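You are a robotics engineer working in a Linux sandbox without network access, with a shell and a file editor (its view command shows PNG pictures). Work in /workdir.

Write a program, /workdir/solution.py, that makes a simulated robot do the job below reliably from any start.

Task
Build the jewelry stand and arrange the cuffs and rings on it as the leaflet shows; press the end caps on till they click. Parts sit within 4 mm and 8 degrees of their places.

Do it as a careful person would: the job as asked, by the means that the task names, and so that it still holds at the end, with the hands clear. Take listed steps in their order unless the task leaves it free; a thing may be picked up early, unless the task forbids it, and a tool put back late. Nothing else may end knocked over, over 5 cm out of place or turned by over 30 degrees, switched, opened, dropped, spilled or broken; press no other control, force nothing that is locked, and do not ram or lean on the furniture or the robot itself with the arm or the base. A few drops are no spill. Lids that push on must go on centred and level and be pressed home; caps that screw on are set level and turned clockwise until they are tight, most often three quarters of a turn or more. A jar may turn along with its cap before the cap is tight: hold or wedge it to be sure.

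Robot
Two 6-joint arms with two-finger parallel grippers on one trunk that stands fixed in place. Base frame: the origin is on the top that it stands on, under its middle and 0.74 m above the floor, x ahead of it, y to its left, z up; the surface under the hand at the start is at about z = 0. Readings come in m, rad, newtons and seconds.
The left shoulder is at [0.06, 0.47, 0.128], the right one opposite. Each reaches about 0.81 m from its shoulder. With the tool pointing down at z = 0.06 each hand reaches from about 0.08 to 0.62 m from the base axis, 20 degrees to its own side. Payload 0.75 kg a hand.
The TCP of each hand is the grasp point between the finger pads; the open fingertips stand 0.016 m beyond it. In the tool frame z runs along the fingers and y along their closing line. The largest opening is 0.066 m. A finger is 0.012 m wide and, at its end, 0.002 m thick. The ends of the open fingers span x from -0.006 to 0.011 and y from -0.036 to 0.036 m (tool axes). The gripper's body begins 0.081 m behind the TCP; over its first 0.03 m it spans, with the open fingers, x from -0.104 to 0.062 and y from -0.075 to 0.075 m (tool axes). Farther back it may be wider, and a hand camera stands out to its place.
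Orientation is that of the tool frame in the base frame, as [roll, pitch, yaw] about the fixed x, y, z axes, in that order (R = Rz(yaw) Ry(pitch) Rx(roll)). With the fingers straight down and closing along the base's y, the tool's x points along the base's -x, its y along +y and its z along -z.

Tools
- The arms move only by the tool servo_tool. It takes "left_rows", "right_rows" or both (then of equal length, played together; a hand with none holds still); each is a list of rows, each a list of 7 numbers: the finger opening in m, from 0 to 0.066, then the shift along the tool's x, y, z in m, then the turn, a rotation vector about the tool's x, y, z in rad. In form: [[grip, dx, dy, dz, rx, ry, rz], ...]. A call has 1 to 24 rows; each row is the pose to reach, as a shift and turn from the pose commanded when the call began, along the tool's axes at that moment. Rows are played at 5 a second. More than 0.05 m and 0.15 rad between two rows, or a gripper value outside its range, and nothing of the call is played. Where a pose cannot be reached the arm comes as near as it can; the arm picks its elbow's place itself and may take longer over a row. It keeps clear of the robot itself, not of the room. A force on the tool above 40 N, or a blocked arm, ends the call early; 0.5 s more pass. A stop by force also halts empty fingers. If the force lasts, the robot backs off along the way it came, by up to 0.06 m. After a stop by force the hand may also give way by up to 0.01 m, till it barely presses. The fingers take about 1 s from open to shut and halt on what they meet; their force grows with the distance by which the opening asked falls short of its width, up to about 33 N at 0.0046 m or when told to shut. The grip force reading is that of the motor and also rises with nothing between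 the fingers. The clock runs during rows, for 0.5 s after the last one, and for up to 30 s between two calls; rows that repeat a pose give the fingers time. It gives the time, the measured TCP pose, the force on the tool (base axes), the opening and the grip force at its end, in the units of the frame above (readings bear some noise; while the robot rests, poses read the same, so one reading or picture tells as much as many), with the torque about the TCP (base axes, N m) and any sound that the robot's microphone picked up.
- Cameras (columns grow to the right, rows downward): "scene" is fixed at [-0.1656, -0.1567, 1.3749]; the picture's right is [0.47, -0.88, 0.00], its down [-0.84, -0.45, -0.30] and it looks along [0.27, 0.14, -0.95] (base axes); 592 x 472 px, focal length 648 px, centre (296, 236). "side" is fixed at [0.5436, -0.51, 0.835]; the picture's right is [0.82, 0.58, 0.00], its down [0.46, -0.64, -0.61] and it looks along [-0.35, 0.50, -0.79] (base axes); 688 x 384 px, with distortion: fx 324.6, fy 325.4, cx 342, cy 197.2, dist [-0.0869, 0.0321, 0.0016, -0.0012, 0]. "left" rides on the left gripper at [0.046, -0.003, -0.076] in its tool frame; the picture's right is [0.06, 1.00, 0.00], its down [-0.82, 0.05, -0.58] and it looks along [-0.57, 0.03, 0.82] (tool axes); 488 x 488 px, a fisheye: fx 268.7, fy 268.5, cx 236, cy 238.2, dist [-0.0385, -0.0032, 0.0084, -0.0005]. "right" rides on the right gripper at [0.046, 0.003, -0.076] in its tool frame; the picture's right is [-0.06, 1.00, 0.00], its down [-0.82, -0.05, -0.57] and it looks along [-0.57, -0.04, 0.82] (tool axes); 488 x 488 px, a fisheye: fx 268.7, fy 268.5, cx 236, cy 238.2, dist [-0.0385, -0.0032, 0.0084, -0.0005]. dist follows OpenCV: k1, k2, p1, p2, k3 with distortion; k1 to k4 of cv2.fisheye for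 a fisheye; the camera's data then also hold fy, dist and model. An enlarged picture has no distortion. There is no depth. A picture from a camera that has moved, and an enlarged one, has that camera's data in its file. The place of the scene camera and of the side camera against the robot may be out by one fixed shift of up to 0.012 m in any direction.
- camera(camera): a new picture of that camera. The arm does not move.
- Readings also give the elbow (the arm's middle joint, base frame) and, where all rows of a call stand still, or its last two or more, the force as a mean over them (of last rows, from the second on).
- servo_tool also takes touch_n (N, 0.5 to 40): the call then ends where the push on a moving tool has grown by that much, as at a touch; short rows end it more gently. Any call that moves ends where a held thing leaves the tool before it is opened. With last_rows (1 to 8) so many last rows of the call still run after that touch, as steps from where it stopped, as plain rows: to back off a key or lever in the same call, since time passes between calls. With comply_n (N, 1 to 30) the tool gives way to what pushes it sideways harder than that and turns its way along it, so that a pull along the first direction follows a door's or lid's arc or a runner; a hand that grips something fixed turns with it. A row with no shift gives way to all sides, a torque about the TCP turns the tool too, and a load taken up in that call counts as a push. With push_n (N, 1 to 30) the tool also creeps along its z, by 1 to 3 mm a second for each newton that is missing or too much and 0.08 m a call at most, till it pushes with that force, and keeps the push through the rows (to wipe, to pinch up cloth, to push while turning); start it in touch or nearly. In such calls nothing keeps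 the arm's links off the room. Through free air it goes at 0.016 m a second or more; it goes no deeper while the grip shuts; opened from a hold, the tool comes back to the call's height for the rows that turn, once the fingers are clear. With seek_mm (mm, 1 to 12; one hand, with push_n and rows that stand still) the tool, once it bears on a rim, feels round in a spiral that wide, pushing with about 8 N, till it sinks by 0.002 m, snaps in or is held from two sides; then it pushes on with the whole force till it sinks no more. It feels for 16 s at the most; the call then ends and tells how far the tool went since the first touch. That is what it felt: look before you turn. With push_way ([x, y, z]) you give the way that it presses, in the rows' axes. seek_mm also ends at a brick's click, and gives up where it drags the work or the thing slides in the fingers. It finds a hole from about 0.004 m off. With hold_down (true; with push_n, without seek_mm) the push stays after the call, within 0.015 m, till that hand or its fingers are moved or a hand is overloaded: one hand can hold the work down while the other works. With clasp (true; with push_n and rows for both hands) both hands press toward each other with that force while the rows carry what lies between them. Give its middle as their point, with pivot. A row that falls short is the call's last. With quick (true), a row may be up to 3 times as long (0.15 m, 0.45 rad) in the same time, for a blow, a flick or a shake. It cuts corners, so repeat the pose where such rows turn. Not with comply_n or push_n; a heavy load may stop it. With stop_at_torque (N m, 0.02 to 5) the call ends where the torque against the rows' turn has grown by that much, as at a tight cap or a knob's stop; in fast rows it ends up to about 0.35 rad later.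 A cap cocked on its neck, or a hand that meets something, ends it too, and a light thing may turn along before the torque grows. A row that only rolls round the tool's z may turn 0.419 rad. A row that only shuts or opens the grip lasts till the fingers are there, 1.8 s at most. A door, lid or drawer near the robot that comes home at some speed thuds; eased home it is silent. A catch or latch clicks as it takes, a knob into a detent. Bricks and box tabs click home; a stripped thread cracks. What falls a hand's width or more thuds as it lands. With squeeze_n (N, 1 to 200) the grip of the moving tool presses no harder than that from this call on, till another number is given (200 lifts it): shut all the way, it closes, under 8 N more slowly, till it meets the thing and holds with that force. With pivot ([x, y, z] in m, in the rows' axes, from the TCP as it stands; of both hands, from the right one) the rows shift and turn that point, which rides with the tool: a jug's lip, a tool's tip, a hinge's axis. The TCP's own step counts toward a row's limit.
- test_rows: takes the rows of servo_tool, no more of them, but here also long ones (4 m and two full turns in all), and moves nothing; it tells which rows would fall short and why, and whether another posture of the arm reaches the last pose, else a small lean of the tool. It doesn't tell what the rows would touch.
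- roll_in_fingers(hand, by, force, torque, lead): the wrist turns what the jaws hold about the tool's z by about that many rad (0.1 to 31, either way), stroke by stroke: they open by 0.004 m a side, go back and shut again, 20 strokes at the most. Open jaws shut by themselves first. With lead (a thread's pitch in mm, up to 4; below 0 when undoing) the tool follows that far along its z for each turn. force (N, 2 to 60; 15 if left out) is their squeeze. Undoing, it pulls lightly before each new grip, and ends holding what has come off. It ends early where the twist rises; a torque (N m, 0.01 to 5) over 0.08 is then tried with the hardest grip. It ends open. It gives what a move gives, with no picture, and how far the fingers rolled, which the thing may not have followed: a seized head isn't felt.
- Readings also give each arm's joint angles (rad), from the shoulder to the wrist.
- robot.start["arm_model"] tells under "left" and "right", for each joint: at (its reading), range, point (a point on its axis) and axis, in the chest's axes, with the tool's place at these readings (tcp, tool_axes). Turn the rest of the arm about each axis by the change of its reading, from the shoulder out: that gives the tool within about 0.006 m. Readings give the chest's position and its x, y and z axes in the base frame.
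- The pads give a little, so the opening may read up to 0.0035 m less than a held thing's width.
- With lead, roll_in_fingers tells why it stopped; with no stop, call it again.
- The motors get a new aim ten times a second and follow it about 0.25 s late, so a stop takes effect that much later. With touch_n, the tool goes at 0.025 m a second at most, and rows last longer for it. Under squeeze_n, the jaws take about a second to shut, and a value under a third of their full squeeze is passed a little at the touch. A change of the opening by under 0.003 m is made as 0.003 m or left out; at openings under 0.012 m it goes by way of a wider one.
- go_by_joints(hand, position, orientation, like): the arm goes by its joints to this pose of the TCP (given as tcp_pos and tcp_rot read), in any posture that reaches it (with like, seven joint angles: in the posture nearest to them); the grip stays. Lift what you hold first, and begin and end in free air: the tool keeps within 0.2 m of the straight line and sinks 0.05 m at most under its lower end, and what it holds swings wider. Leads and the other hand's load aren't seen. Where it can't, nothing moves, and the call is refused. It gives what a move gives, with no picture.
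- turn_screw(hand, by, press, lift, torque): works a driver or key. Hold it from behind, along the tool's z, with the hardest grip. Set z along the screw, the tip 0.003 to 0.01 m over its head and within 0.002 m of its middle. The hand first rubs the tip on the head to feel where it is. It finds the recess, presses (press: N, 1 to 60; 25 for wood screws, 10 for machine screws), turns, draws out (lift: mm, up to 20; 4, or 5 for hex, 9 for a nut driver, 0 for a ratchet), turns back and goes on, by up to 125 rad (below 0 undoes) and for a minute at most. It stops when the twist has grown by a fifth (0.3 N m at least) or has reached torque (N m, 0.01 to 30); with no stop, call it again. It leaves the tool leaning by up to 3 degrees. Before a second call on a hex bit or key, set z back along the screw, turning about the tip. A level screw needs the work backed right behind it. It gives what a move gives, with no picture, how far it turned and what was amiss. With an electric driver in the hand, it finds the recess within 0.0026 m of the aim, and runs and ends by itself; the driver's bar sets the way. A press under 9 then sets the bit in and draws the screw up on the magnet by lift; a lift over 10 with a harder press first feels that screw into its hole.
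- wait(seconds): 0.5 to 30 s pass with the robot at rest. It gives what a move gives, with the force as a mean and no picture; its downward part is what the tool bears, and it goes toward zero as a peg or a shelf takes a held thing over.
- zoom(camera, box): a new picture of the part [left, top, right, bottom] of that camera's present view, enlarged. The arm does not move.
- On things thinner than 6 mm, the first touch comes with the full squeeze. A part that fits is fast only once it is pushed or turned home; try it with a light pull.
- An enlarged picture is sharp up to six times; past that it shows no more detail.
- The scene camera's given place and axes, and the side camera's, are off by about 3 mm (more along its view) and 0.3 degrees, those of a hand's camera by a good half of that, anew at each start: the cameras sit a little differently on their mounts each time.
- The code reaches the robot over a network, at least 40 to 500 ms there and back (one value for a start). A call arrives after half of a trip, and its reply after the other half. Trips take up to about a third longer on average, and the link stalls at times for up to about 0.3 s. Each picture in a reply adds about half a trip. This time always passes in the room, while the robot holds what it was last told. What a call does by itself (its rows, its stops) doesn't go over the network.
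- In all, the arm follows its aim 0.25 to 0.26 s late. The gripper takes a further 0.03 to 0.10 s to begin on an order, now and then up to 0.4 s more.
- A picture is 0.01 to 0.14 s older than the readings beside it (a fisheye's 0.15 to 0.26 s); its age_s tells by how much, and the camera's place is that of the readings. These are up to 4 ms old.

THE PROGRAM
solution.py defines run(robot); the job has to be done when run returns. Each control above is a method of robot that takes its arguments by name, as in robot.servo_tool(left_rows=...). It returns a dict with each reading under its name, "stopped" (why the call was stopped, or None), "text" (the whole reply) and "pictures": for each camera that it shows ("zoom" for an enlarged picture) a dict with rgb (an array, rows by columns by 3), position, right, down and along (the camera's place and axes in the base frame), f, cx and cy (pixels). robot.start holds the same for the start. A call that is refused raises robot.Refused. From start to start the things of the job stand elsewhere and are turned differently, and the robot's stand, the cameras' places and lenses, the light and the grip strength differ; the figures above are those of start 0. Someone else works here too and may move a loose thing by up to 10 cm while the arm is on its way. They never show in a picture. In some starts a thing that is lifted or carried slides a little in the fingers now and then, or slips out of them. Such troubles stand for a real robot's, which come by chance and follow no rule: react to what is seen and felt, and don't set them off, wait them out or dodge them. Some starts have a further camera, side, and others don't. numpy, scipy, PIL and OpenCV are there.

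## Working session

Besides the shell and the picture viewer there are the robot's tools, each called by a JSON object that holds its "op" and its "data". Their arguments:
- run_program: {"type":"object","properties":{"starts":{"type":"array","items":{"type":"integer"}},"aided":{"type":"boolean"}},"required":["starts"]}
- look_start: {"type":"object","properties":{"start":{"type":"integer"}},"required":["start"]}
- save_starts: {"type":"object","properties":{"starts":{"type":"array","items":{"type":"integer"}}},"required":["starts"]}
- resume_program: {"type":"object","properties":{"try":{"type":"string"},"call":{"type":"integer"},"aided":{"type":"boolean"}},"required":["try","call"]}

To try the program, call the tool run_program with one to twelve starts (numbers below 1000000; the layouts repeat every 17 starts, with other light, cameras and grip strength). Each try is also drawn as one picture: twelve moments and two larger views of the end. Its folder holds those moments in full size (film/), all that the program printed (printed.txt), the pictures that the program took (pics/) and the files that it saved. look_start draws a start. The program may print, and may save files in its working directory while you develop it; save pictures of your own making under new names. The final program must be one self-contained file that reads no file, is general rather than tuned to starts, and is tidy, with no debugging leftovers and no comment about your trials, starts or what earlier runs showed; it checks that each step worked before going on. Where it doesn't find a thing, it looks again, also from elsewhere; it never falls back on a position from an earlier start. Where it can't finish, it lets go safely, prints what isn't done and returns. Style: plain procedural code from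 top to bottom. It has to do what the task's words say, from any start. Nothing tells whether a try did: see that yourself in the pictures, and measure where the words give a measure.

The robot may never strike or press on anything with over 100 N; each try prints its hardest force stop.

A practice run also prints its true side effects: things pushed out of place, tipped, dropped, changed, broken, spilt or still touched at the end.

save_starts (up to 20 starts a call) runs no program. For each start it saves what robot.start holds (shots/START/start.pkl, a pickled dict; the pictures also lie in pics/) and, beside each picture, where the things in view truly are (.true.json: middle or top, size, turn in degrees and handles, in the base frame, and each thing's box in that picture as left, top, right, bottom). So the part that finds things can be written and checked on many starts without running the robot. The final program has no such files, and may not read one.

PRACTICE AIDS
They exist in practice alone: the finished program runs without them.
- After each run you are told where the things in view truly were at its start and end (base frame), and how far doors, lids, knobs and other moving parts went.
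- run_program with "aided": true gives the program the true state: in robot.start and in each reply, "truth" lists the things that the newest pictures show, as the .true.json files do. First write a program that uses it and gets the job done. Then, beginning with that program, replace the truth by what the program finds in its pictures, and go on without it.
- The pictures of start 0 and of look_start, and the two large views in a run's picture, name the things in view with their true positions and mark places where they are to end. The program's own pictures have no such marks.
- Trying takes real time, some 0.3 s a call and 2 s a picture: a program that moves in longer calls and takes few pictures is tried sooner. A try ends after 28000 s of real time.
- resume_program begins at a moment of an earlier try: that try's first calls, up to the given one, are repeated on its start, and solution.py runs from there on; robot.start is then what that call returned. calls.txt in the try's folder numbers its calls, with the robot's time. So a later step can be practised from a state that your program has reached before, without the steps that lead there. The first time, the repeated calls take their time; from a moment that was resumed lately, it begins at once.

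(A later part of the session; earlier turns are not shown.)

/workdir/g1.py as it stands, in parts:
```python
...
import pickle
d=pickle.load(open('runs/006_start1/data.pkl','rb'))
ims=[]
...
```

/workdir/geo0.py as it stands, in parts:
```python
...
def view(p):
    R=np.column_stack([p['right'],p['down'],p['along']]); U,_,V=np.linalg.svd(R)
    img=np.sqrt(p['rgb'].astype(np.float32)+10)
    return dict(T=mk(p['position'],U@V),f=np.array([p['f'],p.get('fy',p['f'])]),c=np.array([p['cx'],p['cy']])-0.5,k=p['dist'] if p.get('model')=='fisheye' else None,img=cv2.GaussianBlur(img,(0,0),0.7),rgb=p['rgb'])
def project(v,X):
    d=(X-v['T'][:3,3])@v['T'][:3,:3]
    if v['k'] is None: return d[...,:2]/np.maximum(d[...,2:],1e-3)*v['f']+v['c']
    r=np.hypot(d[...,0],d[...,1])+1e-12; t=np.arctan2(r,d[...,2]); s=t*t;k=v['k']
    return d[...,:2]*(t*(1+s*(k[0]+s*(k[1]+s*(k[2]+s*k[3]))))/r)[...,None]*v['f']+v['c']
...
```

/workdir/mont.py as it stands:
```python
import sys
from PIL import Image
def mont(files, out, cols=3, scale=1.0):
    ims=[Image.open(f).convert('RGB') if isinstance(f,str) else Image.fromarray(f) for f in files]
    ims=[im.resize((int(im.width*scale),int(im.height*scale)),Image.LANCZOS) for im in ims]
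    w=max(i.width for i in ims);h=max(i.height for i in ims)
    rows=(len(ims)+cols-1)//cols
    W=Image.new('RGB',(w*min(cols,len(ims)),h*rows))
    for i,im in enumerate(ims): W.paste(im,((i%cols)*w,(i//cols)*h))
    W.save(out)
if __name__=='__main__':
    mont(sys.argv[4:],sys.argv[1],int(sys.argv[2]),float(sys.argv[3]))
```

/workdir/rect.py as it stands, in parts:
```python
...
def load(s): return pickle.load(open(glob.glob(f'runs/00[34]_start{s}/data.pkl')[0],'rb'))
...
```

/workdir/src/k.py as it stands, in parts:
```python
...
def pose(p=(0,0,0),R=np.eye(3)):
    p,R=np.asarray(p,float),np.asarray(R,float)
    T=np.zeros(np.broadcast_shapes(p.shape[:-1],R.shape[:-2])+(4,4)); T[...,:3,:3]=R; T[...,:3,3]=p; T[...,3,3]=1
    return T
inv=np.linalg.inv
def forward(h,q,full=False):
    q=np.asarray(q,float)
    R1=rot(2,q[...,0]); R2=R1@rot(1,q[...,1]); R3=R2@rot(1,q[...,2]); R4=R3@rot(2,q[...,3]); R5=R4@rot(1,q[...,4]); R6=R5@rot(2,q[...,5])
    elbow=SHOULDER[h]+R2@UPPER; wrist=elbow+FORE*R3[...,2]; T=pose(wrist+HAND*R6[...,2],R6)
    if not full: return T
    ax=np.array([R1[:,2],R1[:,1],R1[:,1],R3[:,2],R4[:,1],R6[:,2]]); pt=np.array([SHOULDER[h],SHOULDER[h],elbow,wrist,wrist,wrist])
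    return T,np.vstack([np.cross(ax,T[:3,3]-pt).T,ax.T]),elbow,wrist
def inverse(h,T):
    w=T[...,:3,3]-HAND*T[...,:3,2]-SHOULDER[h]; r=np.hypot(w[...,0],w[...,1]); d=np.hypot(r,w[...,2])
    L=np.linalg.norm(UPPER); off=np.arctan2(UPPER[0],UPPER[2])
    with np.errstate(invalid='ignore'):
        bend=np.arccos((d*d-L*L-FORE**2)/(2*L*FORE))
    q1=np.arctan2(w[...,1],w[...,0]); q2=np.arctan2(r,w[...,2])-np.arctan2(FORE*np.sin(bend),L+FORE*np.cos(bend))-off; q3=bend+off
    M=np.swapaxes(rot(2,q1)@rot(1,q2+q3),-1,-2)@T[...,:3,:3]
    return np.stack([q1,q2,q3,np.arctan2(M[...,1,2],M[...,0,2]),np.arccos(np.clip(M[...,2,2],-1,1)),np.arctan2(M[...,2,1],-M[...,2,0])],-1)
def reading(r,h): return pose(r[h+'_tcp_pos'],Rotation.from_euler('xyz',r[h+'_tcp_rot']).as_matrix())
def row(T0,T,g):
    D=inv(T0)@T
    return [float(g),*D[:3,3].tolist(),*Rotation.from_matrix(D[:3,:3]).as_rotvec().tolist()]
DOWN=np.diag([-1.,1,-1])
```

```bash
cd /workdir/src && python3 -c "
from k import *
import sys; sys.path.insert(0,'..')
from mont import mont
np.set_printoptions(precision=1,suppress=True,linewidth=200,floatmode='fixed')
d=pickle.load(open('../runs/008_start1/data.pkl','rb'))
for h,tag,c,r in d['log'][2:32]+d['log'][62:92]:
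    q=inverse(h,reading(r,h)); T,J,_,_=forward(h,q,True)
    F=r.get(h+'_mean force',r[h+'_contact_force'])
    print('%5s %6.1f'%(tag,r['clock']),(c-q)*1e3,((q-inverse(h,reading(p,h)))*1e3 if tag!='go' else q),(J.T@np.r_[F,r[h+'_wrist_torque']]*10)); p=r
d=pickle.load(open('../runs/008_start3/data.pkl','rb'))
mont([p[1]['rgb'] for p in d['pics'][:6]]+[p[2]['rgb'] for p in d['pics'][:6:2]],'../v/m.png',3,0.9)
"
```

```text
   go   10.9 [ 6.8 -4.7 -1.5  2.8 -0.8  4.9] [ 0.5 -0.3  2.0 -0.0  1.5  0.5] [-1.9 -0.6 -2.2 -1.8 -0.6 -0.2]
    w   12.5 [ 6.6 -4.5 -2.7  2.8  0.2  4.7] [ 0.2 -0.2  1.2  0.0 -1.0  0.2] [-0.9 -2.7 -3.5 -1.1  0.4 -0.4]
 step   13.7 [ 0.7  0.4 -4.1  3.5  4.4 -2.6] [35.9 25.1 31.4 29.3 25.8 37.3] [ 0.8 -2.8 -2.6  0.3  0.3 -0.3]
    w   14.8 [-0.1  0.9 -5.6  3.4  5.4 -3.4] [ 0.8 -0.5  1.5  0.1 -1.0  0.8] [-0.7 -2.5 -3.6 -1.7 -0.8 -0.5]
    w   15.9 [-1.4  0.2 -5.7  4.6  4.4 -4.7] [ 1.3  0.8  0.1 -1.2  1.0  1.3] [-1.8 -2.0 -2.8 -1.9 -0.4  0.0]
    w   18.6 [-0.9  1.4 -7.5  4.6  5.0 -4.3] [-0.4 -1.2  1.8 -0.0 -0.6 -0.5] [-0.8 -2.0 -2.3 -1.0 -0.2 -0.2]
 step   19.8 [ -3.7 -22.1 -18.2  -1.2   0.9  -2.5] [-57.3 -36.6 -49.3 -54.1 -55.9 -61.8] [-0.6  3.0  3.7  0.2  1.0  0.5]
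    w   20.9 [ -1.1 -19.2 -16.7  -0.9   5.2   3.1] [-2.6 -2.9 -1.5 -0.3 -4.3 -5.6] [ 2.2  3.0  1.5  2.0 -0.7  0.5]
    w   22.1 [ -0.9 -19.4 -15.8  -0.9   4.6   3.3] [-0.2  0.2 -0.9  0.0  0.6 -0.2] [ 1.1  2.4  0.7  0.9 -1.1  0.4]
    w   24.7 [ -0.2 -17.6 -15.9  -1.0   5.0   3.1] [-0.7 -1.9  0.1  0.1 -0.4  0.2] [ 1.0  3.0  1.1  0.8 -1.1  0.4]
 step   26.0 [ 13.0 -16.8  -3.9   0.8   8.0   2.8] [46.8 -0.8 48.0 -1.8 57.0  0.2] [ 2.6 -1.9 -8.2  2.1 -3.6 -0.2]
    w   27.1 [ 13.4 -17.0  -4.1  -0.0   6.6   3.4] [-0.4  0.2  0.2  0.8  1.4 -0.6] [-0.6 -0.6 -8.5 -1.0 -5.3 -0.3]
    w   28.2 [ 13.3 -16.7  -4.6  -0.0   6.9   3.2] [ 0.2 -0.3  0.6  0.0 -0.3  0.2] [-0.2 -0.5 -7.2 -0.6 -4.5 -0.4]
    w   30.9 [ 12.2 -15.8  -6.1  -0.1   7.5   2.2] [ 1.0 -0.9  1.5  0.0 -0.5  1.1] [-0.7 -0.1 -6.8 -0.8 -4.3 -0.2]
 step   32.1 [ -7.5   2.7 -27.8   3.9   3.2   7.4] [-40.2  41.5 -38.4  56.0 -55.7  54.8] [ 1.0  1.7  8.4  0.2  4.3 -0.3]
    w   33.3 [ -6.2   1.6 -26.8   2.2   4.3   4.0] [-1.4  1.1 -1.0  1.8 -1.1  3.4] [ 1.0  2.0  8.8  0.2  4.5 -0.2]
    w   34.4 [ -6.2   0.3 -24.3   2.2   3.1   3.9] [ 0.0  1.3 -2.6 -0.0  1.3  0.1] [0.7 1.4 6.7 0.3 3.6 0.0]
    w   37.1 [ -6.3   0.4 -23.3   3.1   3.8   3.8] [ 0.1 -0.1 -0.9 -1.0 -0.7  0.2] [0.2 1.2 6.4 0.2 3.2 0.1]
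 ramp   37.9 [ -3.6  -4.1 -18.5   0.1   7.1  -3.7] [ 1.3  0.5 -0.8 -0.9  0.7  3.4] [-1.7  0.9  2.4 -1.7  1.0  0.2]
 ramp   38.7 [  0.4  -8.6 -15.0   0.4   5.2  -7.4] [ 0.0  0.4  0.5 -4.3  5.9 -0.3] [-0.9  0.2 -7.1  0.1 -5.0  0.4]
 ramp   39.6 [  5.2 -11.7 -11.4   0.7   4.0  -2.2] [-0.8 -0.8  0.4 -4.4  5.2 -9.2] [-2.8  1.8 -3.7 -1.3 -3.9  0.4]
 ramp   40.4 [  7.2 -16.5  -6.3   3.0   2.1  -3.0] [ 2.0  0.7 -1.1 -6.2  5.9 -3.2] [-1.6 -0.0 -4.9 -0.3 -3.4  0.4]
 ramp   41.4 [  3.2 -14.8  -3.8   3.5  -0.4  -5.6] [ 8.0 -5.6  1.5 -4.5  6.4 -1.4] [ 0.1  0.3 -5.6  0.6 -3.4  0.4]
 ramp   42.3 [  3.7 -14.9  -3.1   3.3   3.3  -4.6] [ 3.6 -3.9  3.3 -3.8  0.4 -5.0] [ -0.5  -0.8 -12.0   0.5  -7.6   0.6]
 ramp   43.1 [  6.1 -16.8  -1.8  -1.1   2.4  -0.1] [ 1.6 -2.1  2.7  0.4  4.8 -8.4] [ -0.3   0.7 -10.6  -0.2  -7.4   0.2]
 ramp   44.0 [  4.3 -17.0  -0.9   0.3   5.3  -4.5] [ 5.8 -3.7  3.1 -5.4  1.1  0.4] [-0.7 -1.2 -9.2 -0.3 -5.3 -0.0]
 ramp   44.8 [  8.4 -17.5   0.5  -2.2  -0.0  -2.3] [-0.1 -3.5  2.6 -1.5  9.3 -6.2] [-1.1 -3.1 -8.1 -0.7 -3.4  0.3]
 ramp   45.6 [  9.0 -16.2   0.6   0.1   1.7  -4.4] [ 3.4 -5.4  3.9 -6.4  2.3 -1.9] [-0.3 -0.7 -7.3  0.1 -4.7  0.2]
   go   57.8 [  4.2  -5.8 -25.3   4.8   6.0   8.9] [ 0.9  0.7  0.7 -0.0  1.8  0.9] [-0.1  3.4 11.5 -0.6 10.6 -0.2]
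    w   59.4 [  4.3  -5.6 -25.0   3.5   7.0   8.8] [-0.1 -0.2 -0.3  1.3 -1.0  0.2] [-0.9  7.4 14.3 -0.6 11.3 -0.3]
    w  102.2 [  6.2  -3.2 -22.8   4.9  10.0   9.4] [  63.6  137.6  -11.8  452.9 -607.0    8.9] [-1.8 -7.5 -5.3  0.2 -1.7 -0.7]
    w  104.9 [  6.1  -2.0 -28.2   2.8  12.7  10.7] [ 0.0 -1.2  5.4  2.1 -2.8 -1.3] [-1.7 -4.9 -3.5  0.2 -1.0  0.1]
 step  106.1 [ -3.1 -44.2 -10.9   8.3  -6.6  -9.8] [-50.7 -17.8 -77.3 -65.5 -40.7 -39.5] [ 6.7 13.4  8.0  0.7  2.2  0.2]
    w  107.2 [ -2.6 -42.1 -11.8   6.0  -4.3  -8.2] [-0.5 -2.1  0.9  2.3 -2.3 -1.6] [ 1.4  8.8  6.0 -0.2  2.1  0.2]
    w  108.3 [ -2.7 -42.1  -9.3   7.8  -5.7  -8.5] [ 0.0 -0.0 -2.6 -1.8  1.4  0.4] [-0.2 10.3  6.5 -0.6  1.6  0.7]
    w  111.0 [ -2.2 -38.6 -13.2   6.7  -3.3  -5.5] [-0.4 -3.5  4.0  1.1 -2.4 -3.0] [ 0.6  7.7  4.5 -0.7  0.7  0.1]
 step  112.2 [  5.8 -37.5  -4.8   0.8  -0.3   4.8] [ 52.0  -1.1  51.5   5.9  57.0 -10.3] [ 0.5  2.8 -4.6  0.6 -6.9 -0.2]
    w  113.4 [  5.4 -36.0  -6.7   2.4  -1.2   4.0] [ 0.4 -1.5  1.9 -1.5  0.9  0.7] [-3.1  0.3 -6.5 -0.1 -8.1  0.2]
    w  114.5 [  5.2 -35.8  -6.4   2.5  -1.6   3.7] [ 0.2 -0.2 -0.3 -0.1  0.4  0.3] [-4.4 -0.6 -6.6 -0.6 -7.5 -0.2]
    w  117.1 [  5.2 -34.5  -7.2   1.7  -2.9   5.4] [ 0.1 -1.3  0.7  0.8  1.3 -1.7] [-3.3  1.6 -5.1 -0.2 -6.9  0.3]
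 step  118.4 [ -5.7 -10.5 -15.8  14.4  -6.2   2.8] [-49.1  36.0 -51.4  47.3 -56.7  62.6] [15.1  3.8 12.1  1.4 13.3 -0.6]
    w  119.5 [ -5.5 -12.2 -13.0  13.6  -6.4   0.1] [-0.2  1.7 -2.7  0.8  0.3  2.7] [ 3.8  4.2 10.9 -0.6 11.0 -0.2]
    w  120.7 [ -5.4 -12.7 -12.2  13.6  -6.8   0.0] [-0.1  0.5 -0.8  0.0  0.4  0.0] [ 3.4  3.4 10.0 -0.6 10.5 -0.3]
    w  123.3 [ -5.1 -10.5 -16.7  11.8  -3.2   3.3] [-0.3 -2.1  4.5  1.8 -3.6 -3.3] [ 4.8  3.9  9.8 -0.3 10.0 -0.2]
 ramp  124.1 [ -1.2 -15.9 -11.3   7.5   3.3  -2.1] [ 0.1  1.4 -1.3  0.2 -2.5  1.4] [-3.1 -6.9 -7.0  0.5 -4.4  0.4]
 ramp  125.0 [  2.8 -20.8  -6.9   3.2   1.1  -5.5] [-0.0  0.9 -0.4  0.4  6.2 -0.7] [-4.6 -7.6 -7.1  0.4 -4.3  0.2]
 ramp  126.2 [  5.6 -26.4  -0.7   6.3  -7.5  -0.6] [ 1.3  1.6 -2.3 -7.1 12.6 -8.9] [ 2.6  9.4 11.3 -1.0  8.2 -0.3]
 ramp  127.2 [  5.4 -27.1 -19.7   2.1   4.2  -0.1] [ 4.1 -3.3 23.1  0.2 -7.7 -4.5] [ 2.6  6.5  6.8 -0.1  4.2  0.6]
 ramp  128.0 [  6.6 -32.6  -9.4   6.0   2.4  -3.1] [ 2.8  1.5 -6.3 -7.9  5.8 -1.0] [ -5.2  -3.3 -11.5   0.3 -11.8   0.2]
 ramp  128.8 [  8.2 -37.3  -4.6   1.0  -3.5  -6.3] [ 2.4  0.7 -0.8  0.9  9.9 -0.8] [-8.0 -5.1 -9.7 -0.7 -9.1  0.3]
 ramp  129.7 [  7.8 -33.3 -18.8   1.6   0.1   0.2] [  4.5  -7.9  18.2  -4.6   0.4 -10.5] [-4.9  6.7 -2.8 -1.5 -7.4 -0.2]
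 ramp  130.7 [  4.5 -32.0 -16.9   5.7   1.6  -4.2] [ 7.3 -5.3  2.1 -8.1  2.5  0.4] [ -6.5  -8.6 -15.7   0.5 -13.6   0.1]
 ramp  131.6 [  8.0 -30.5 -24.8  -1.1  11.3   5.2] [  0.5  -5.5  11.9   2.8  -5.6 -13.4] [ -4.8  -3.4 -13.2   0.3 -13.4   0.2]
 ramp  132.4 [  4.8 -31.6 -25.5   3.0   5.0   0.9] [ 7.2 -2.9  4.7 -8.1 10.2  0.3] [ 1.7 11.0  7.8 -0.8  2.7  0.0]
   go  149.8 [ -9.9 -12.6  -3.5   1.6   4.2  -7.7] [ 0.0 -0.4  1.6 -0.0  1.9  0.0] [ 0.3 -1.0 -5.1  0.7 -2.5  0.6]
   go  156.7 [-5.4 -1.3 -2.5  0.8 -1.4 -7.1] [-0.5 -0.3  2.0 -0.0  1.5 -0.5] [ 0.8 -4.1 -5.0  0.8 -0.2  0.3]
    w  158.3 [-5.6 -1.0 -3.8  0.8 -0.4 -7.3] [ 0.2 -0.3  1.3  0.0 -1.0  0.2] [ 1.1 -1.9 -3.4  1.0 -0.4  0.3]
 step  159.5 [ 5.7 -2.7 -2.9  2.5  2.0  7.3] [18.7 31.7 29.1 28.3 27.6 15.5] [-1.1 -3.5 -4.9 -1.2 -1.1 -0.4]
    w  160.7 [ 6.5 -2.8 -3.5  0.7  1.9  8.2] [-0.8  0.1  0.7  1.7  0.1 -1.0] [-1.1 -2.3 -4.0 -0.8 -1.3 -0.1]
    w  161.9 [ 5.7 -3.7 -3.5  1.5  1.0  7.3] [ 0.8  0.9 -0.0 -0.8  0.9  1.0] [-0.1 -2.1 -2.7 -0.9 -0.4 -0.6]
```

```bash
cd /workdir/src && python3 -c "
from k import *
np.set_printoptions(precision=1,suppress=True,linewidth=200,floatmode='fixed')
d=pickle.load(open('../runs/008_start1/data.pkl','rb'))
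for h,tag,c,r in d['log'][2:32]+d['log'][58:86]:
    q=np.array(r[h+'_joint angles'])[[0,1,3,4,5,6]]; T=reading(r,h); C=forward(h,c); F=forward(h,q)
    rv=lambda A,B:Rotation.from_matrix(A[:3,:3]@B[:3,:3].T).as_rotvec()*1e3
    print('%5s %5.1f'%(tag,r['clock']),np.rint((c-q)*1e3).astype(int),(T-C)[:3,3]*1e3,np.rint(rv(T,C)).astype(int),(T-F)[:3,3]*1e3,rv(T,F))
"
```

```text
   go  10.9 [ 8 -6  0  2 -2  7] [ 0.9 -2.2 -1.7] [-6  5 -2] [-0.1  0.0 -0.1] [-0.1 -1.7 -0.8]
    w  12.5 [ 7 -6 -2  2 -1  7] [ 0.8 -2.2 -2.0] [-6  5 -2] [ 0.2 -0.1  0.2] [ 0.3 -2.6 -1.8]
 step  13.7 [ 2  1 -3  4  5 -2] [ 0.3 -0.9 -1.1] [-3 -2 -3] [-0.4  0.2 -0.4] [-0.5  1.9  0.6]
    w  14.8 [ 0  0 -5  4  5 -2] [-0.0 -0.8 -1.4] [-3 -2 -3] [-0.0  0.1  0.1] [ 0.9 -0.7 -1.4]
    w  15.9 [ 0  0 -5  4  5 -2] [-0.2 -0.8 -1.6] [-5 -1 -3] [-0.2  0.1 -0.1] [-1.0  0.3 -1.2]
    w  18.6 [ 0  0 -7  4  3 -2] [-0.5 -1.1 -1.8] [-5 -1 -3] [0.3 0.2 0.2] [ 0.8 -3.3 -1.3]
 step  19.8 [ -4 -22 -18   0  -1  -1] [ -2.3   0.3 -11.8] [-15  36   1] [ 0.4  0.3 -0.0] [ 2.1 -1.4 -1.9]
    w  20.9 [ -1 -19 -16   0   4   3] [ -1.1   0.0 -10.5] [-12  28   4] [ 0.2  0.2 -0.2] [ 1.1 -0.3  0.2]
    w  22.1 [ -1 -19 -16   0   4   3] [ -1.0   0.0 -10.3] [-12  28   4] [ 0.3  0.2 -0.0] [ 1.1 -0.3  0.2]
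    w  24.7 [ -1 -19 -16   0   4   3] [-1.0 -0.2 -9.8] [-11  26   3] [ 0.3 -0.0  0.5] [ 2.1 -2.3 -0.8]
 step  26.0 [ 14 -17  -3   0   7   5] [ 3.2 -2.2 -5.4] [ -7  11 -10] [ 0.1  0.1 -0.2] [-0.4 -1.1 -1.0]
    w  27.1 [ 14 -17  -5   0   7   3] [ 2.9 -2.3 -5.5] [ -7  13 -10] [0.2 0.2 0.3] [ 0.5 -0.8  1.0]
    w  28.2 [ 12 -17  -5   0   7   3] [ 2.8 -2.3 -5.6] [ -7  13 -10] [ 0.4 -0.3  0.2] [ 0.5 -0.8 -1.0]
    w  30.9 [ 12 -17  -7   0   7   3] [ 2.4 -2.2 -5.8] [ -7  13 -10] [0.4 0.0 0.6] [ 1.4 -2.6 -1.0]
 step  32.1 [ -6   1 -26   4   3   9] [-6.1 -1.4 -7.6] [-13  18  15] [-0.5  0.2 -0.1] [ 0.3 -0.3 -0.1]
    w  33.3 [ -6   0 -25   4   3   4] [-5.6 -1.2 -7.6] [-11  18  10] [-0.3  0.2 -0.1] [ 2.3 -0.6 -0.1]
    w  34.4 [ -6   0 -25   2   3   4] [-5.2 -1.0 -7.2] [-11  18  10] [0.3 0.1 0.3] [ 0.5 -1.4  0.2]
    w  37.1 [ -6   0 -23   2   3   4] [-4.8 -1.0 -6.9] [-11  16  10] [ 0.3 -0.1  0.0] [-0.5 -1.6  0.2]
 ramp  37.9 [ -2  -4 -19  -2   7   0] [-2.8 -0.2 -6.7] [-7 14  0] [0.3 0.1 0.1] [-1.5 -1.6 -1.8]
 ramp  38.7 [  2  -8 -15  -1   5  -4] [-1.7 -1.0 -6.9] [-8 17 -8] [ 0.1  0.2 -0.2] [-1.2 -0.5 -1.6]
 ramp  39.6 [  6 -12 -11   1   4  -1] [-0.3 -1.9 -6.7] [-9 17 -7] [-0.1  0.2 -0.0] [ 0.3 -0.1 -0.4]
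 ramp  40.4 [  8 -16  -7   2   3  -2] [ 1.2 -2.3 -6.4] [-12  17 -10] [ 0.2 -0.0  0.1] [-1.0 -0.1 -0.1]
 ramp  41.4 [  4 -15  -3   3   0  -6] [ 0.7 -1.4 -5.2] [-11  16  -8] [-0.1 -0.0 -0.2] [-0.7  0.4  1.3]
 ramp  42.3 [  4 -16  -2   4   4  -5] [ 1.6 -1.1 -5.0] [-9 12 -8] [-0.4 -0.0 -0.0] [0.5 0.6 0.7]
 ramp  43.1 [  6 -18   0  -1   1   2] [ 1.7 -0.7 -5.1] [-6 15 -6] [-0.0 -0.1 -0.2] [ 0.6 -1.1 -2.2]
 ramp  44.0 [  5 -17  -1   0   5  -2] [ 2.4 -0.2 -4.8] [-6 11 -9] [0.2 0.1 0.0] [ 0.1 -0.9 -1.8]
 ramp  44.8 [  9 -19   1  -3   0  -1] [ 2.0 -1.0 -4.5] [ -6  16 -11] [-0.0 -0.1  0.3] [-0.1 -1.6 -0.6]
 ramp  45.6 [ 10 -16   0  -1   2  -3] [ 2.5 -1.4 -4.1] [ -6  12 -13] [0.2 0.1 0.1] [-0.8 -1.0 -0.2]
   go  57.8 [  4  -7 -22   3   4   9] [  1.3  -3.4 -10.4] [-23  12   4] [ 0.2 -0.4 -0.6] [-1.7 -0.9 -0.6]
    w  59.4 [  4  -9 -20   3   2   9] [  1.3  -3.1 -10.2] [-21  12   4] [ 0.2 -0.1  0.1] [ 1.9 -2.1 -0.6]
   go  97.1 [  8  -7 -23   7  -7  -2] [  3.1  -6.1 -14.9] [-33  17  -8] [-0.6 -0.2 -0.4] [-0.2  0.9  0.2]
    w  98.7 [  8  -7 -23   5  -7  -2] [  3.0  -5.7 -14.7] [-33  17  -8] [-0.4  0.0 -0.3] [-1.3 -0.7 -0.0]
 step 100.0 [  6  -1 -25   5  11  12] [ 4.4 -3.4 -9.5] [-15  -2  -3] [ 0.4  0.2 -0.0] [-0.5  0.7 -1.0]
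    w 101.1 [  6  -1 -27   4  12  12] [  3.9  -3.4 -10.1] [-15   0  -3] [ 0.1  0.3 -0.0] [-0.2  1.2 -0.7]
    w 102.2 [  6  -1 -27   4  12  12] [  3.8  -3.4 -10.5] [-16   0  -3] [-0.0  0.3 -0.4] [-1.2  1.2 -0.6]
    w 104.9 [  6  -3 -28   4  12  12] [  3.4  -3.5 -11.4] [-16   2  -3] [-0.4  0.2  0.3] [ 1.3  1.5 -0.6]
 step 106.1 [ -3 -44 -13   5  -7  -6] [  0.3   1.9 -34.7] [-53  37  -3] [0.3 0.1 0.1] [-0.5 -1.0 -2.6]
    w 107.2 [ -3 -44 -10   5  -7  -6] [  0.4   2.0 -33.3] [-49  36  -3] [ 0.2 -0.0  0.3] [ 1.1 -0.3 -2.4]
    w 108.3 [ -3 -44  -8   5  -7  -6] [  0.6   1.9 -32.5] [-49  34  -3] [ 0.2 -0.3  0.3] [-0.5 -1.0 -2.4]
    w 111.0 [ -2 -42  -6   5  -7  -6] [  0.6   1.6 -31.5] [-47  32  -2] [-0.4 -0.3 -0.8] [-1.7 -0.6 -0.2]
 step 112.2 [  6 -35  -9   0   2   6] [  4.4  -0.4 -26.0] [-35  20  -2] [-0.3  0.4 -0.6] [-1.4  0.7  0.8]
    w 113.4 [  4 -35  -9   1   0   6] [  4.1  -0.8 -26.0] [-37  20  -2] [ 0.7 -0.3 -0.4] [-1.3  0.5 -1.8]
    w 114.5 [  4 -35  -9   1  -2   6] [  4.0  -0.8 -25.8] [-37  20  -2] [ 0.8 -0.0  0.0] [ 0.3 -0.5 -2.6]
    w 117.1 [  4 -33  -9   1  -2   6] [  3.6  -1.0 -25.3] [-37  20   0] [ 0.5 -0.2 -0.8] [-1.4  0.6 -0.6]
 step 118.4 [ -7 -10 -15  12  -7   3] [ -2.7  -0.9 -15.0] [-34   6   8] [ 0.8 -0.5 -1.1] [-2.3 -0.9 -1.3]
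    w 119.5 [ -5 -12 -15  12  -6   3] [ -2.5  -0.6 -15.0] [-33   8   6] [-0.3  0.3  0.1] [-0.4  0.4 -0.9]
    w 120.7 [ -5 -12 -15  12  -6   3] [ -2.4  -0.6 -15.0] [-33   8   6] [-0.2  0.3  0.1] [-0.4  0.4 -0.9]
    w 123.3 [ -5 -14 -13  11  -6   3] [ -2.4  -0.6 -14.9] [-31   7   7] [-0.3 -0.0  0.6] [ 1.0 -1.5 -0.1]
 ramp 124.1 [ -1 -16 -11   7   4  -1] [  0.7  -0.1 -15.3] [-24  10  -3] [-0.5  0.0 -0.6] [-1.6  1.4  0.4]
 ramp 125.0 [  3 -20  -9   3   1  -3] [  2.5  -0.7 -16.6] [-23  17  -8] [-0.2  0.4 -0.1] [ 0.5  1.2 -0.9]
 ramp 126.2 [  5 -26  -5   4  -6   2] [  4.0  -2.1 -18.8] [-31  15  -4] [ 0.4 -0.0  0.8] [ 0.1 -1.2 -1.4]
 ramp 127.2 [  6 -30 -18   0   2   1] [  3.5  -2.0 -25.4] [-35  24  -8] [-0.3  0.1  0.9] [ 0.8 -2.2 -0.6]
 ramp 128.0 [  6 -32 -11   5   2  -1] [  5.4  -1.7 -25.3] [-35  21 -11] [ 0.3  0.1 -0.2] [ 0.0  0.3 -1.7]
 ramp 128.8 [  8 -36  -8   1  -3  -5] [  5.3  -1.9 -26.6] [-37  30 -12] [-0.0  0.4  0.1] [ 0.8  0.4 -0.2]
 ramp 129.7 [  7 -35 -17   0  -2   2] [  4.5  -2.9 -29.3] [-43  29  -8] [ 0.4 -0.2  0.1] [ 0.0 -0.5 -2.4]
 ramp 130.7 [  4 -33 -16   3   2  -2] [  3.5  -1.8 -27.7] [-42  26  -9] [ 0.2 -0.4 -0.3] [-2.3 -0.1 -1.5]
 ramp 131.6 [  8 -32 -21  -1   8   6] [  5.1  -2.0 -28.4] [-35  24  -8] [-0.3  0.1 -0.6] [ 0.2  0.8 -1.0]
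 ramp 132.4 [  5 -34 -22   2   3   4] [  3.1  -2.1 -30.2] [-44  28  -6] [-0.4 -0.1 -0.1] [-0.5  1.3 -2.3]
```

View /workdir/v/m.png

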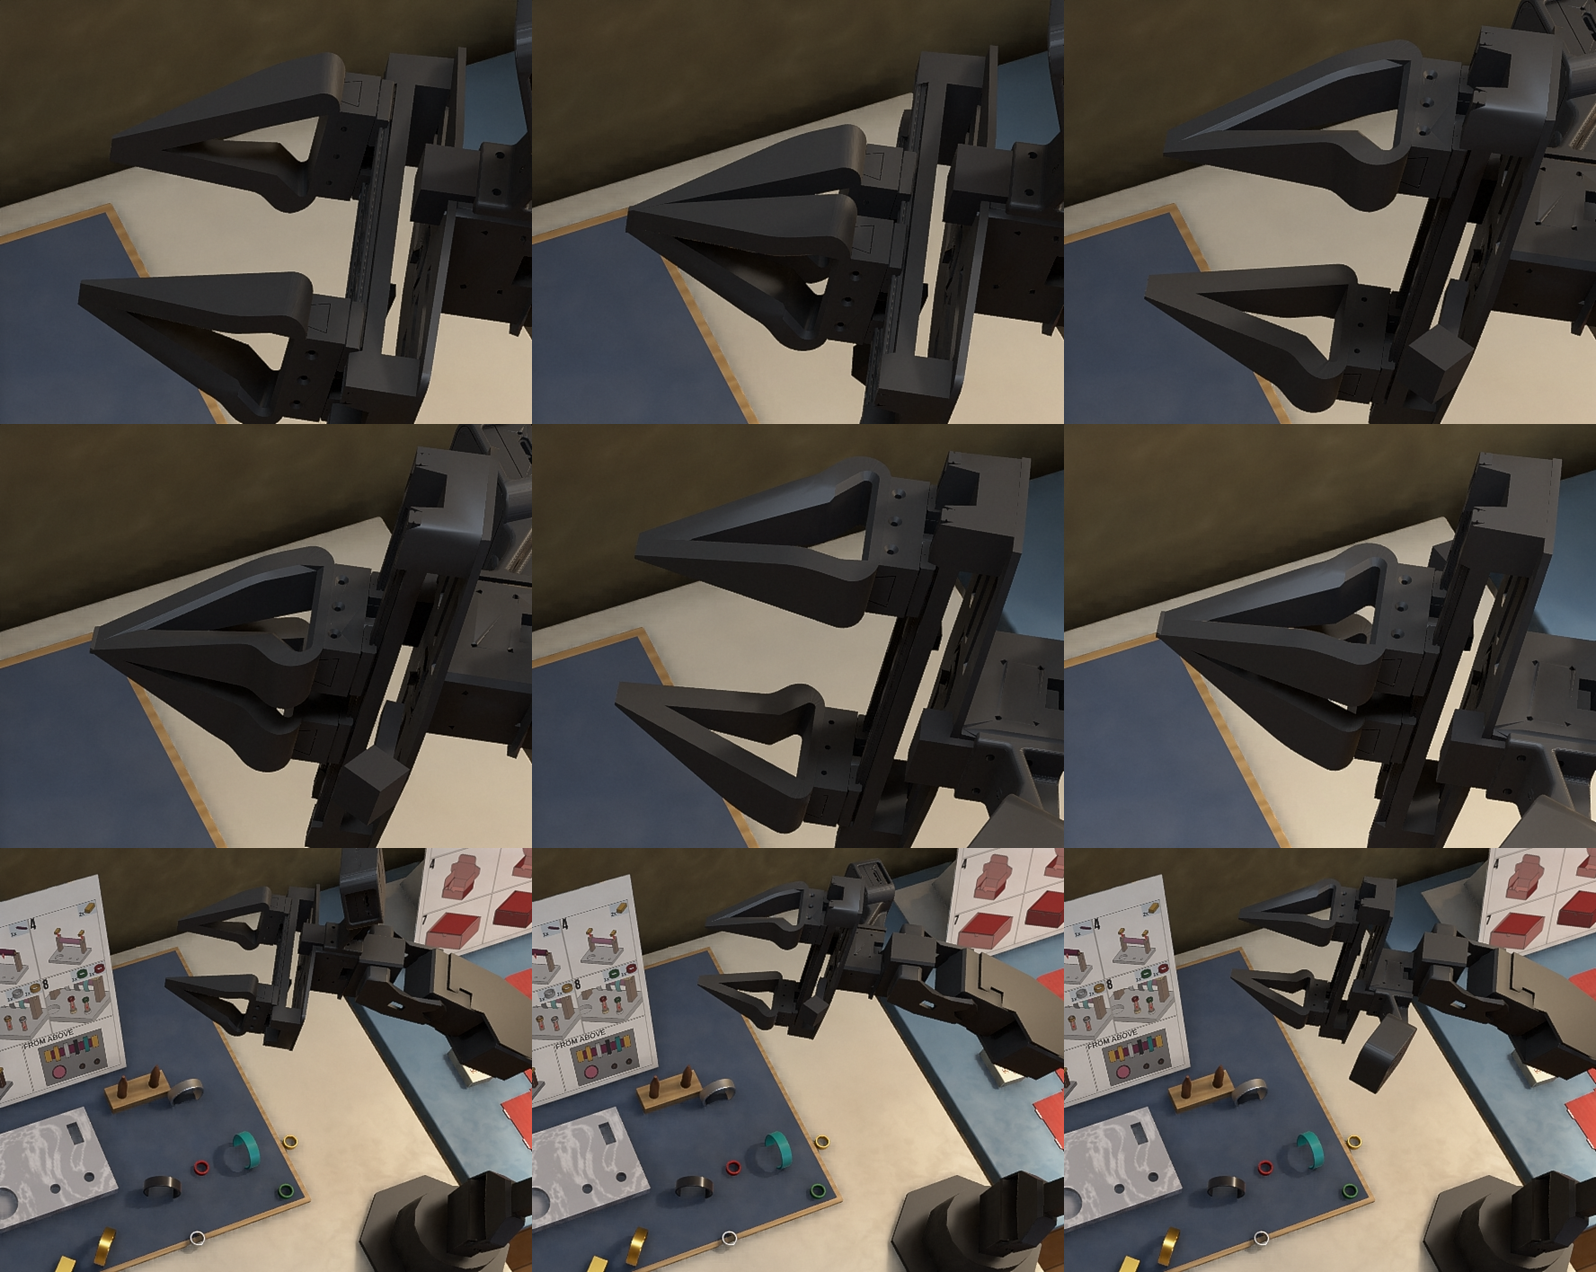

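```bash
cd /workdir && cat > src/e2.py <<'EOF'
log=[]
def run(robot):
    try: main(robot)
    finally: pickle.dump(dict(log=log,start=robot.start),open('data.pkl','wb'))
def main(robot):
    cmd={}
    def rec(h,tag,r):
        log.append((h,tag,cmd[h].copy(),{k:v for k,v in r.items() if k not in('pictures',)})); return r
    def joints(h,T):
        r=robot.go_by_joints(hand=h,position=T[:3,3].tolist(),orientation=Rotation.from_matrix(T[:3,:3]).as_euler('xyz').tolist())
        cmd[h]=T; rec(h,'joints',r)
    def rows(h,Ts,tag,**k):
        r=robot.servo_tool(**{h+'_rows':[row(cmd[h],T,0.066) for T in Ts]},**k); cmd[h]=Ts[-1]
        return rec(h,tag,r)
    joints('left',pose([0.28,0.47,0.33],DOWN))
    h='right'; T=pose([0.38,-0.05,0.15],DOWN); joints(h,T)
    for i in range(8): rows(h,[T],'zero')
    for i in range(4): rows(h,[T]*5,'zero5')
    for i in range(24): rows(h,[pose([0,0.001,0])@cmd[h]],'y')
    for i in range(24): rows(h,[pose([0,0,0.001])@cmd[h]],'z')
    for i in range(6):
        rows(h,[pose([0,0,z])@T for z in (0.02,0.04,0.04,0.03,0.02,0.01,0.005,0.002,0,0)],'rep')
    for i in range(3): rec(h,'w',robot.wait(seconds=3))
    for i in range(6):
        rows(h,[pose([0,0,z])@T for z in (0.02,0.04)],'up')
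        rows(h,[pose([0,0,z])@T for z in (0.03,0.02,0.01,0)],'touch',touch_n=30)
EOF
cat src/k.py src/e2.py > solution.py; python3 -c "import solution"
```

```text
(no output)
```

{"op": "run_program", "data": {"starts": [1]}}

```text
start 1: the program ran to its end; ended at 105 s after 83 calls; force stops 0; side effects: none; picture: runs/009_start1/film.png
truly, at the start (base frame, m): walnut upright middle [0.349, 0.213, 0.064], turned -122.0 degrees; walnut upright middle [0.28, 0.272, 0.027], turned 10.0 degrees; velvet bar middle [0.346, 0.354, 0.025], turned 159.0 degrees; gold cuff middle [0.318, -0.344, 0.033], turned 30.0 degrees; silver cuff middle [0.177, -0.214, 0.033], turned 162.0 degrees; black cuff middle [0.135, -0.065, 0.028], turned -109.0 degrees; teal cuff middle [0.134, -0.003, 0.028], turned 106.0 degrees; ring cone middle [0.4, -0.17, 0.047], turned -90.0 degrees; ring cone middle [0.4, -0.225, 0.047], turned -90.0 degrees; gold ring middle [0.02, -0.205, 0.005], turned -98.0 degrees; red ring middle [0.248, -0.162, 0.014], turned 28.0 degrees; silver ring middle [0.082, 0.099, 0.005], turned 54.0 degrees; green ring middle [0.17, -0.368, 0.014], turned -62.0 degrees; pink earring dish middle [0.103, -0.154, 0.013], turned 128.0 degrees; brass end cap middle [0.146, 0.262, 0.016], turned 21.0 degrees; brass end cap middle [0.174, 0.333, 0.016], turned 68.0 degrees
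truly, at the end (base frame, m): walnut upright middle [0.349, 0.213, 0.064], turned -122.0 degrees; walnut upright middle [0.28, 0.272, 0.027], turned 10.0 degrees; velvet bar middle [0.346, 0.354, 0.025], turned 159.0 degrees; gold cuff middle [0.318, -0.344, 0.033], turned 30.0 degrees; silver cuff middle [0.177, -0.214, 0.033], turned 162.0 degrees; black cuff middle [0.135, -0.065, 0.028], turned -109.0 degrees; teal cuff middle [0.134, -0.003, 0.028], turned 106.0 degrees; ring cone middle [0.4, -0.17, 0.047], turned -90.0 degrees; ring cone middle [0.4, -0.225, 0.047], turned -90.0 degrees; gold ring middle [0.02, -0.205, 0.005], turned -98.0 degrees; red ring middle [0.248, -0.162, 0.014], turned 28.0 degrees; silver ring middle [0.082, 0.099, 0.005], turned 54.0 degrees; green ring middle [0.17, -0.368, 0.014], turned -62.0 degrees; pink earring dish middle [0.103, -0.154, 0.013], turned 128.0 degrees; brass end cap middle [0.146, 0.262, 0.016], turned 21.0 degrees; brass end cap middle [0.174, 0.333, 0.016], turned 68.0 degrees
```

```bash
cd /workdir/src && python3 -c "
from k import *
np.set_printoptions(precision=1,suppress=True,linewidth=200,floatmode='fixed')
d=pickle.load(open('../runs/009_start1/data.pkl','rb'))
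T0=d['log'][1][2]
for h,tag,C,r in d['log'][1:]:
    q=np.array(r[h+'_joint angles'])[[0,1,3,4,5,6]]; T=reading(r,h); c=inverse(h,C)
    print('%5s'%(tag),*np.rint((c-q)*1e3).astype(int),(T-T0)[:3,3]*1e3,*r[h+'_contact_force'],r['stopped'] or '')
"
```

```text
joints 5 -12 -12 0 -9 9 [  0.3  -4.7 -10.0] -2.3 -4.7 -1.9 
 zero 5 -13 -10 0 -9 9 [ 0.6 -4.3 -9.7] -2.8 -5.0 -0.2 
 zero 5 -13 -10 0 -9 9 [ 0.6 -4.2 -9.7] -3.3 -4.2 -1.3 
 zero 5 -13 -8 0 -9 9 [ 0.7 -3.9 -9.8] -2.5 -3.8 -0.7 
 zero 5 -13 -8 0 -9 9 [ 0.7 -3.8 -9.7] -3.2 -3.9 -1.4 
 zero 5 -13 -8 0 -9 9 [ 0.7 -3.7 -9.7] -1.8 -3.4 -1.4 
 zero 5 -15 -6 0 -9 9 [ 0.7 -3.6 -9.7] -2.4 -4.2 0.2 
 zero 5 -15 -6 0 -9 9 [ 0.7 -3.4 -9.7] -1.2 -3.9 -1.1 
 zero 5 -15 -6 0 -9 9 [ 0.7 -3.3 -9.8] -1.6 -3.0 -1.1 
zero5 5 -15 -6 0 -9 9 [ 0.7 -3.1 -9.8] -2.7 -1.6 -1.0 
zero5 4 -15 -5 0 -9 9 [ 0.6 -3.0 -9.8] -2.2 -3.0 0.3 
zero5 4 -15 -5 0 -9 9 [ 0.6 -2.8 -9.8] -1.9 -2.4 -0.3 
zero5 4 -17 -5 0 -7 9 [ 0.5 -2.6 -9.6] -1.9 -3.1 -0.9 
    y 5 -13 -10 0 -5 8 [ 0.4 -2.6 -9.6] -3.2 -4.7 -0.2 
    y 6 -13 -7 0 -7 9 [ 1.1 -1.8 -9.6] -3.3 -5.3 -0.7 
    y 7 -11 -14 0 -6 8 [ 1.2 -1.6 -9.6] -3.6 -4.4 -1.2 
    y 8 -10 -15 0 -3 9 [  1.3  -1.3 -10.0] -3.2 -4.1 -1.5 
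    y 7 -11 -15 0 -4 9 [  1.4   0.3 -10.0] -3.2 -4.1 -1.2 
    y 7 -14 -11 0 -3 9 [ 1.5  1.7 -9.9] -2.9 -4.8 -1.4 
    y 8 -10 -13 0 -4 10 [ 1.7  2.2 -9.8] -3.7 -4.3 -0.7 
    y 7 -13 -7 0 -7 9 [ 1.8  3.6 -9.7] -3.8 -4.8 -2.0 
    y 7 -17 -2 0 -9 8 [ 1.6  5.3 -9.9] -2.6 -3.4 -1.4 
    y 6 -12 -10 0 -5 9 [ 1.1  5.7 -9.9] -1.6 -3.8 -1.1 
    y 5 -12 -9 0 -8 7 [ 0.3  7.0 -9.0] -5.0 -5.2 -1.7 
    y 6 -12 -12 0 -6 8 [ 0.9  7.8 -9.5] -4.0 -5.7 -2.2 
    y 5 -10 -15 0 -3 9 [ 1.2  8.3 -9.5] -3.7 -5.4 -1.1 
    y 6 -12 -10 0 -5 8 [ 1.7  9.7 -9.6] -3.1 -4.5 -0.7 
    y 8 -9 -14 0 -2 10 [ 1.8 10.1 -9.5] -3.4 -4.0 -1.6 
    y 8 -8 -21 0 -2 11 [ 1.5 10.6 -9.6] -3.3 -5.3 -0.8 
    y 7 -11 -11 0 -7 10 [ 1.2 12.4 -8.9] -4.0 -5.8 -1.8 
    y 8 -16 -3 0 -10 10 [ 1.8 13.7 -9.0] -4.2 -5.7 -1.9 
    y 7 -14 -3 0 -10 9 [ 1.3 15.0 -8.9] -4.7 -6.0 -1.3 
    y 7 -13 -5 0 -9 10 [ 2.0 15.7 -9.0] -4.0 -5.1 -1.3 
    y 8 -21 5 0 -13 9 [ 2.4 17.5 -9.5] -3.3 -5.9 -2.1 
    y 7 -16 -3 0 -8 10 [ 2.2 18.0 -9.8] -3.7 -5.2 -1.4 
    y 8 -14 -10 0 -5 10 [  2.2  18.8 -10.2] -3.7 -4.1 -0.8 
    y 7 -10 -16 0 -2 11 [  1.9  19.2 -10.4] -3.5 -4.9 -1.9 
    z 7 -12 -14 0 -3 9 [ 1.7 19.5 -9.8] -2.8 -3.5 -1.5 
    z 7 -18 1 0 -10 9 [ 2.2 20.3 -7.7] -3.0 -6.1 -1.6 
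    z 7 -17 -5 0 -8 9 [ 2.0 20.2 -7.6] -3.0 -4.6 -1.6 
    z 7 -19 1 0 -10 9 [ 2.1 20.5 -5.8] -3.7 -5.3 -1.5 
    z 7 -26 11 0 -13 9 [ 3.0 21.6 -6.0] -2.2 -4.1 -0.4 
    z 5 -25 5 0 -8 9 [ 2.8 21.6 -6.1] 1.0 0.1 0.3 
    z 5 -23 -1 0 -8 9 [ 2.0 21.0 -6.0] -3.4 -3.5 -1.1 
    z 5 -21 -2 0 -9 9 [ 1.7 20.8 -5.0] -3.3 -5.0 -2.4 
    z 5 -20 -9 0 -4 9 [ 1.7 20.8 -4.9] -1.2 0.0 -1.0 
    z 5 -18 -15 0 -3 9 [ 1.2 20.4 -4.8] -2.5 -3.4 -1.2 
    z 5 -18 -15 0 -3 9 [ 1.2 20.3 -2.7] -2.9 -3.6 -1.0 
    z 5 -17 -20 0 2 9 [ 1.2 20.4 -2.6] -2.3 -4.9 -0.8 
    z 5 -15 -20 0 2 9 [ 1.3 20.5 -0.7] -3.2 -4.1 -1.5 
    z 5 -13 -15 0 -4 9 [ 1.1 20.6  2.5] -3.6 -4.9 -1.1 
    z 5 -18 0 0 -11 9 [ 1.4 21.0  5.2] -2.8 -5.1 -0.9 
    z 5 -17 -4 0 -8 9 [ 1.0 21.0  5.8] -4.6 -5.5 -1.1 
    z 4 -15 -6 0 -7 9 [ 1.2 21.0  6.4] -3.1 -5.7 -2.1 
    z 4 -18 0 0 -10 9 [ 1.2 21.1  8.4] -3.8 -5.0 -1.8 
    z 4 -15 -8 0 -6 9 [ 1.0 21.1  8.6] -2.7 -4.3 -1.1 
    z 4 -17 -6 0 -7 9 [ 1.1 21.3  9.4] -3.5 -4.3 -2.5 
    z 4 -19 -2 0 -8 9 [ 1.3 21.6 10.3] -3.2 -5.4 -3.0 
    z 4 -16 -11 0 -2 7 [ 1.2 21.6 10.4] -1.9 -3.2 -1.9 
    z 4 -20 1 0 -9 7 [ 1.4 21.9 12.7] -3.7 -6.3 -2.2 
    z 4 -22 5 0 -11 7 [ 1.5 22.1 13.4] 0.1 -0.6 0.0 
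  rep -2 -40 8 0 -9 2 [ -0.1   0.3 -18.3] 3.7 4.8 1.1 
  rep 0 -41 9 0 -9 2 [  0.1   0.6 -19.3] 3.4 4.9 0.2 
  rep 0 -38 4 0 -9 2 [ -0.6   0.0 -18.7] 4.7 4.4 0.1 
  rep 0 -38 11 0 -14 2 [  0.1   0.4 -16.6] 2.6 4.2 0.2 
  rep 0 -40 11 0 -12 2 [ -0.2   0.4 -17.5] 2.9 5.0 0.3 
  rep 0 -38 1 0 -7 2 [ -0.4  -0.2 -19.8] 3.6 5.4 -0.7 
    w 0 -36 -1 0 -5 2 [ -0.5  -0.4 -19.4] 4.2 4.1 0.9 
    w 0 -34 -1 0 -5 2 [ -0.4  -0.7 -18.9] 2.9 4.2 1.6 
    w 0 -34 -3 0 -5 2 [ -0.4  -0.9 -18.5] 2.0 3.0 0.6 
   up 0 -10 -20 0 3 4 [-1.2 -1.1 28.8] -4.1 -5.0 -3.6 
touch 0 -41 13 0 -14 2 [  0.2   0.0 -18.1] 3.2 4.9 0.7 
   up 0 -10 -22 0 2 4 [-1.2 -1.3 28.3] -3.8 -4.6 -1.3 
touch 0 -38 -1 0 -5 2 [ -0.3  -0.4 -20.6] 4.5 5.2 1.1 
   up 0 -10 -20 0 3 4 [-1.0 -0.8 28.7] -4.7 -4.8 -1.7 
touch 0 -38 4 0 -9 4 [  0.0   0.0 -18.6] 3.1 4.5 1.1 
   up 0 -19 -6 0 -4 4 [ 0.0 -0.1 28.3] -3.0 -5.0 -2.0 
touch 0 -34 -8 0 -2 4 [ -0.7  -0.8 -20.5] 3.5 5.4 1.2 
   up 0 -15 -4 0 -9 4 [-1.0 -0.9 30.9] -3.3 -4.1 -2.3 
touch 0 -34 -3 0 -7 4 [ -0.9  -1.0 -18.7] 3.9 4.6 1.2 
   up 0 -3 -32 0 7 4 [-1.9 -2.1 29.1] -3.7 -3.7 -2.1 
touch 0 -34 4 0 -7 4 [ -0.3  -0.1 -17.1] 2.6 5.0 -0.1 
```

```bash
cd /workdir && cat > g2.py <<'EOF'
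from geo0 import *
import pickle
from mont import mont
d=pickle.load(open('runs/006_start1/data.pkl','rb'))
L=[l for l in d['log'] if l['a'] is None]
ims=[]
# virtual pinhole looking from the camera with x along tool y
al=np.array([-0.766,0,0.643]); ri=np.array([0,1.,0]); dn=np.cross(al,ri)
for i in (0,2,4):
    l=L[i]; v=view(l['pics'][0]); T=pose(l['r'],'right'); v['T']=np.linalg.inv(T)@v['T']
    print(v['T'].round(4))
    U,V=np.meshgrid(np.arange(760)-80,np.arange(760)-300)
    X=v['T'][:3,3]+al+U[...,None]/520*ri+V[...,None]/520*dn
    u=project(v,X).astype(np.float32)
    im=cv2.remap(v['rgb'],u[...,0],u[...,1],cv2.INTER_CUBIC)
    im=(255*(im/255.)**0.5).astype(np.uint8)
    for k in range(0,760,50):
        im[k,::6]=(0,255,0); im[::6,k]=(0,255,0); cv2.putText(im,str(k),(0,k),0,0.4,(255,0,0)); cv2.putText(im,str(k),(k,12),0,0.4,(255,0,0))
    ims.append(im)
mont([ims[0],ims[2]],'v/m.png',2)
EOF
python3 g2.py | tail -4
```

```text
[[-0.0591 -0.8174 -0.573   0.0476]
 [ 0.9983 -0.0478 -0.0347  0.002 ]
 [ 0.001  -0.574   0.8188 -0.0766]
 [ 0.      0.      0.      1.    ]]
```

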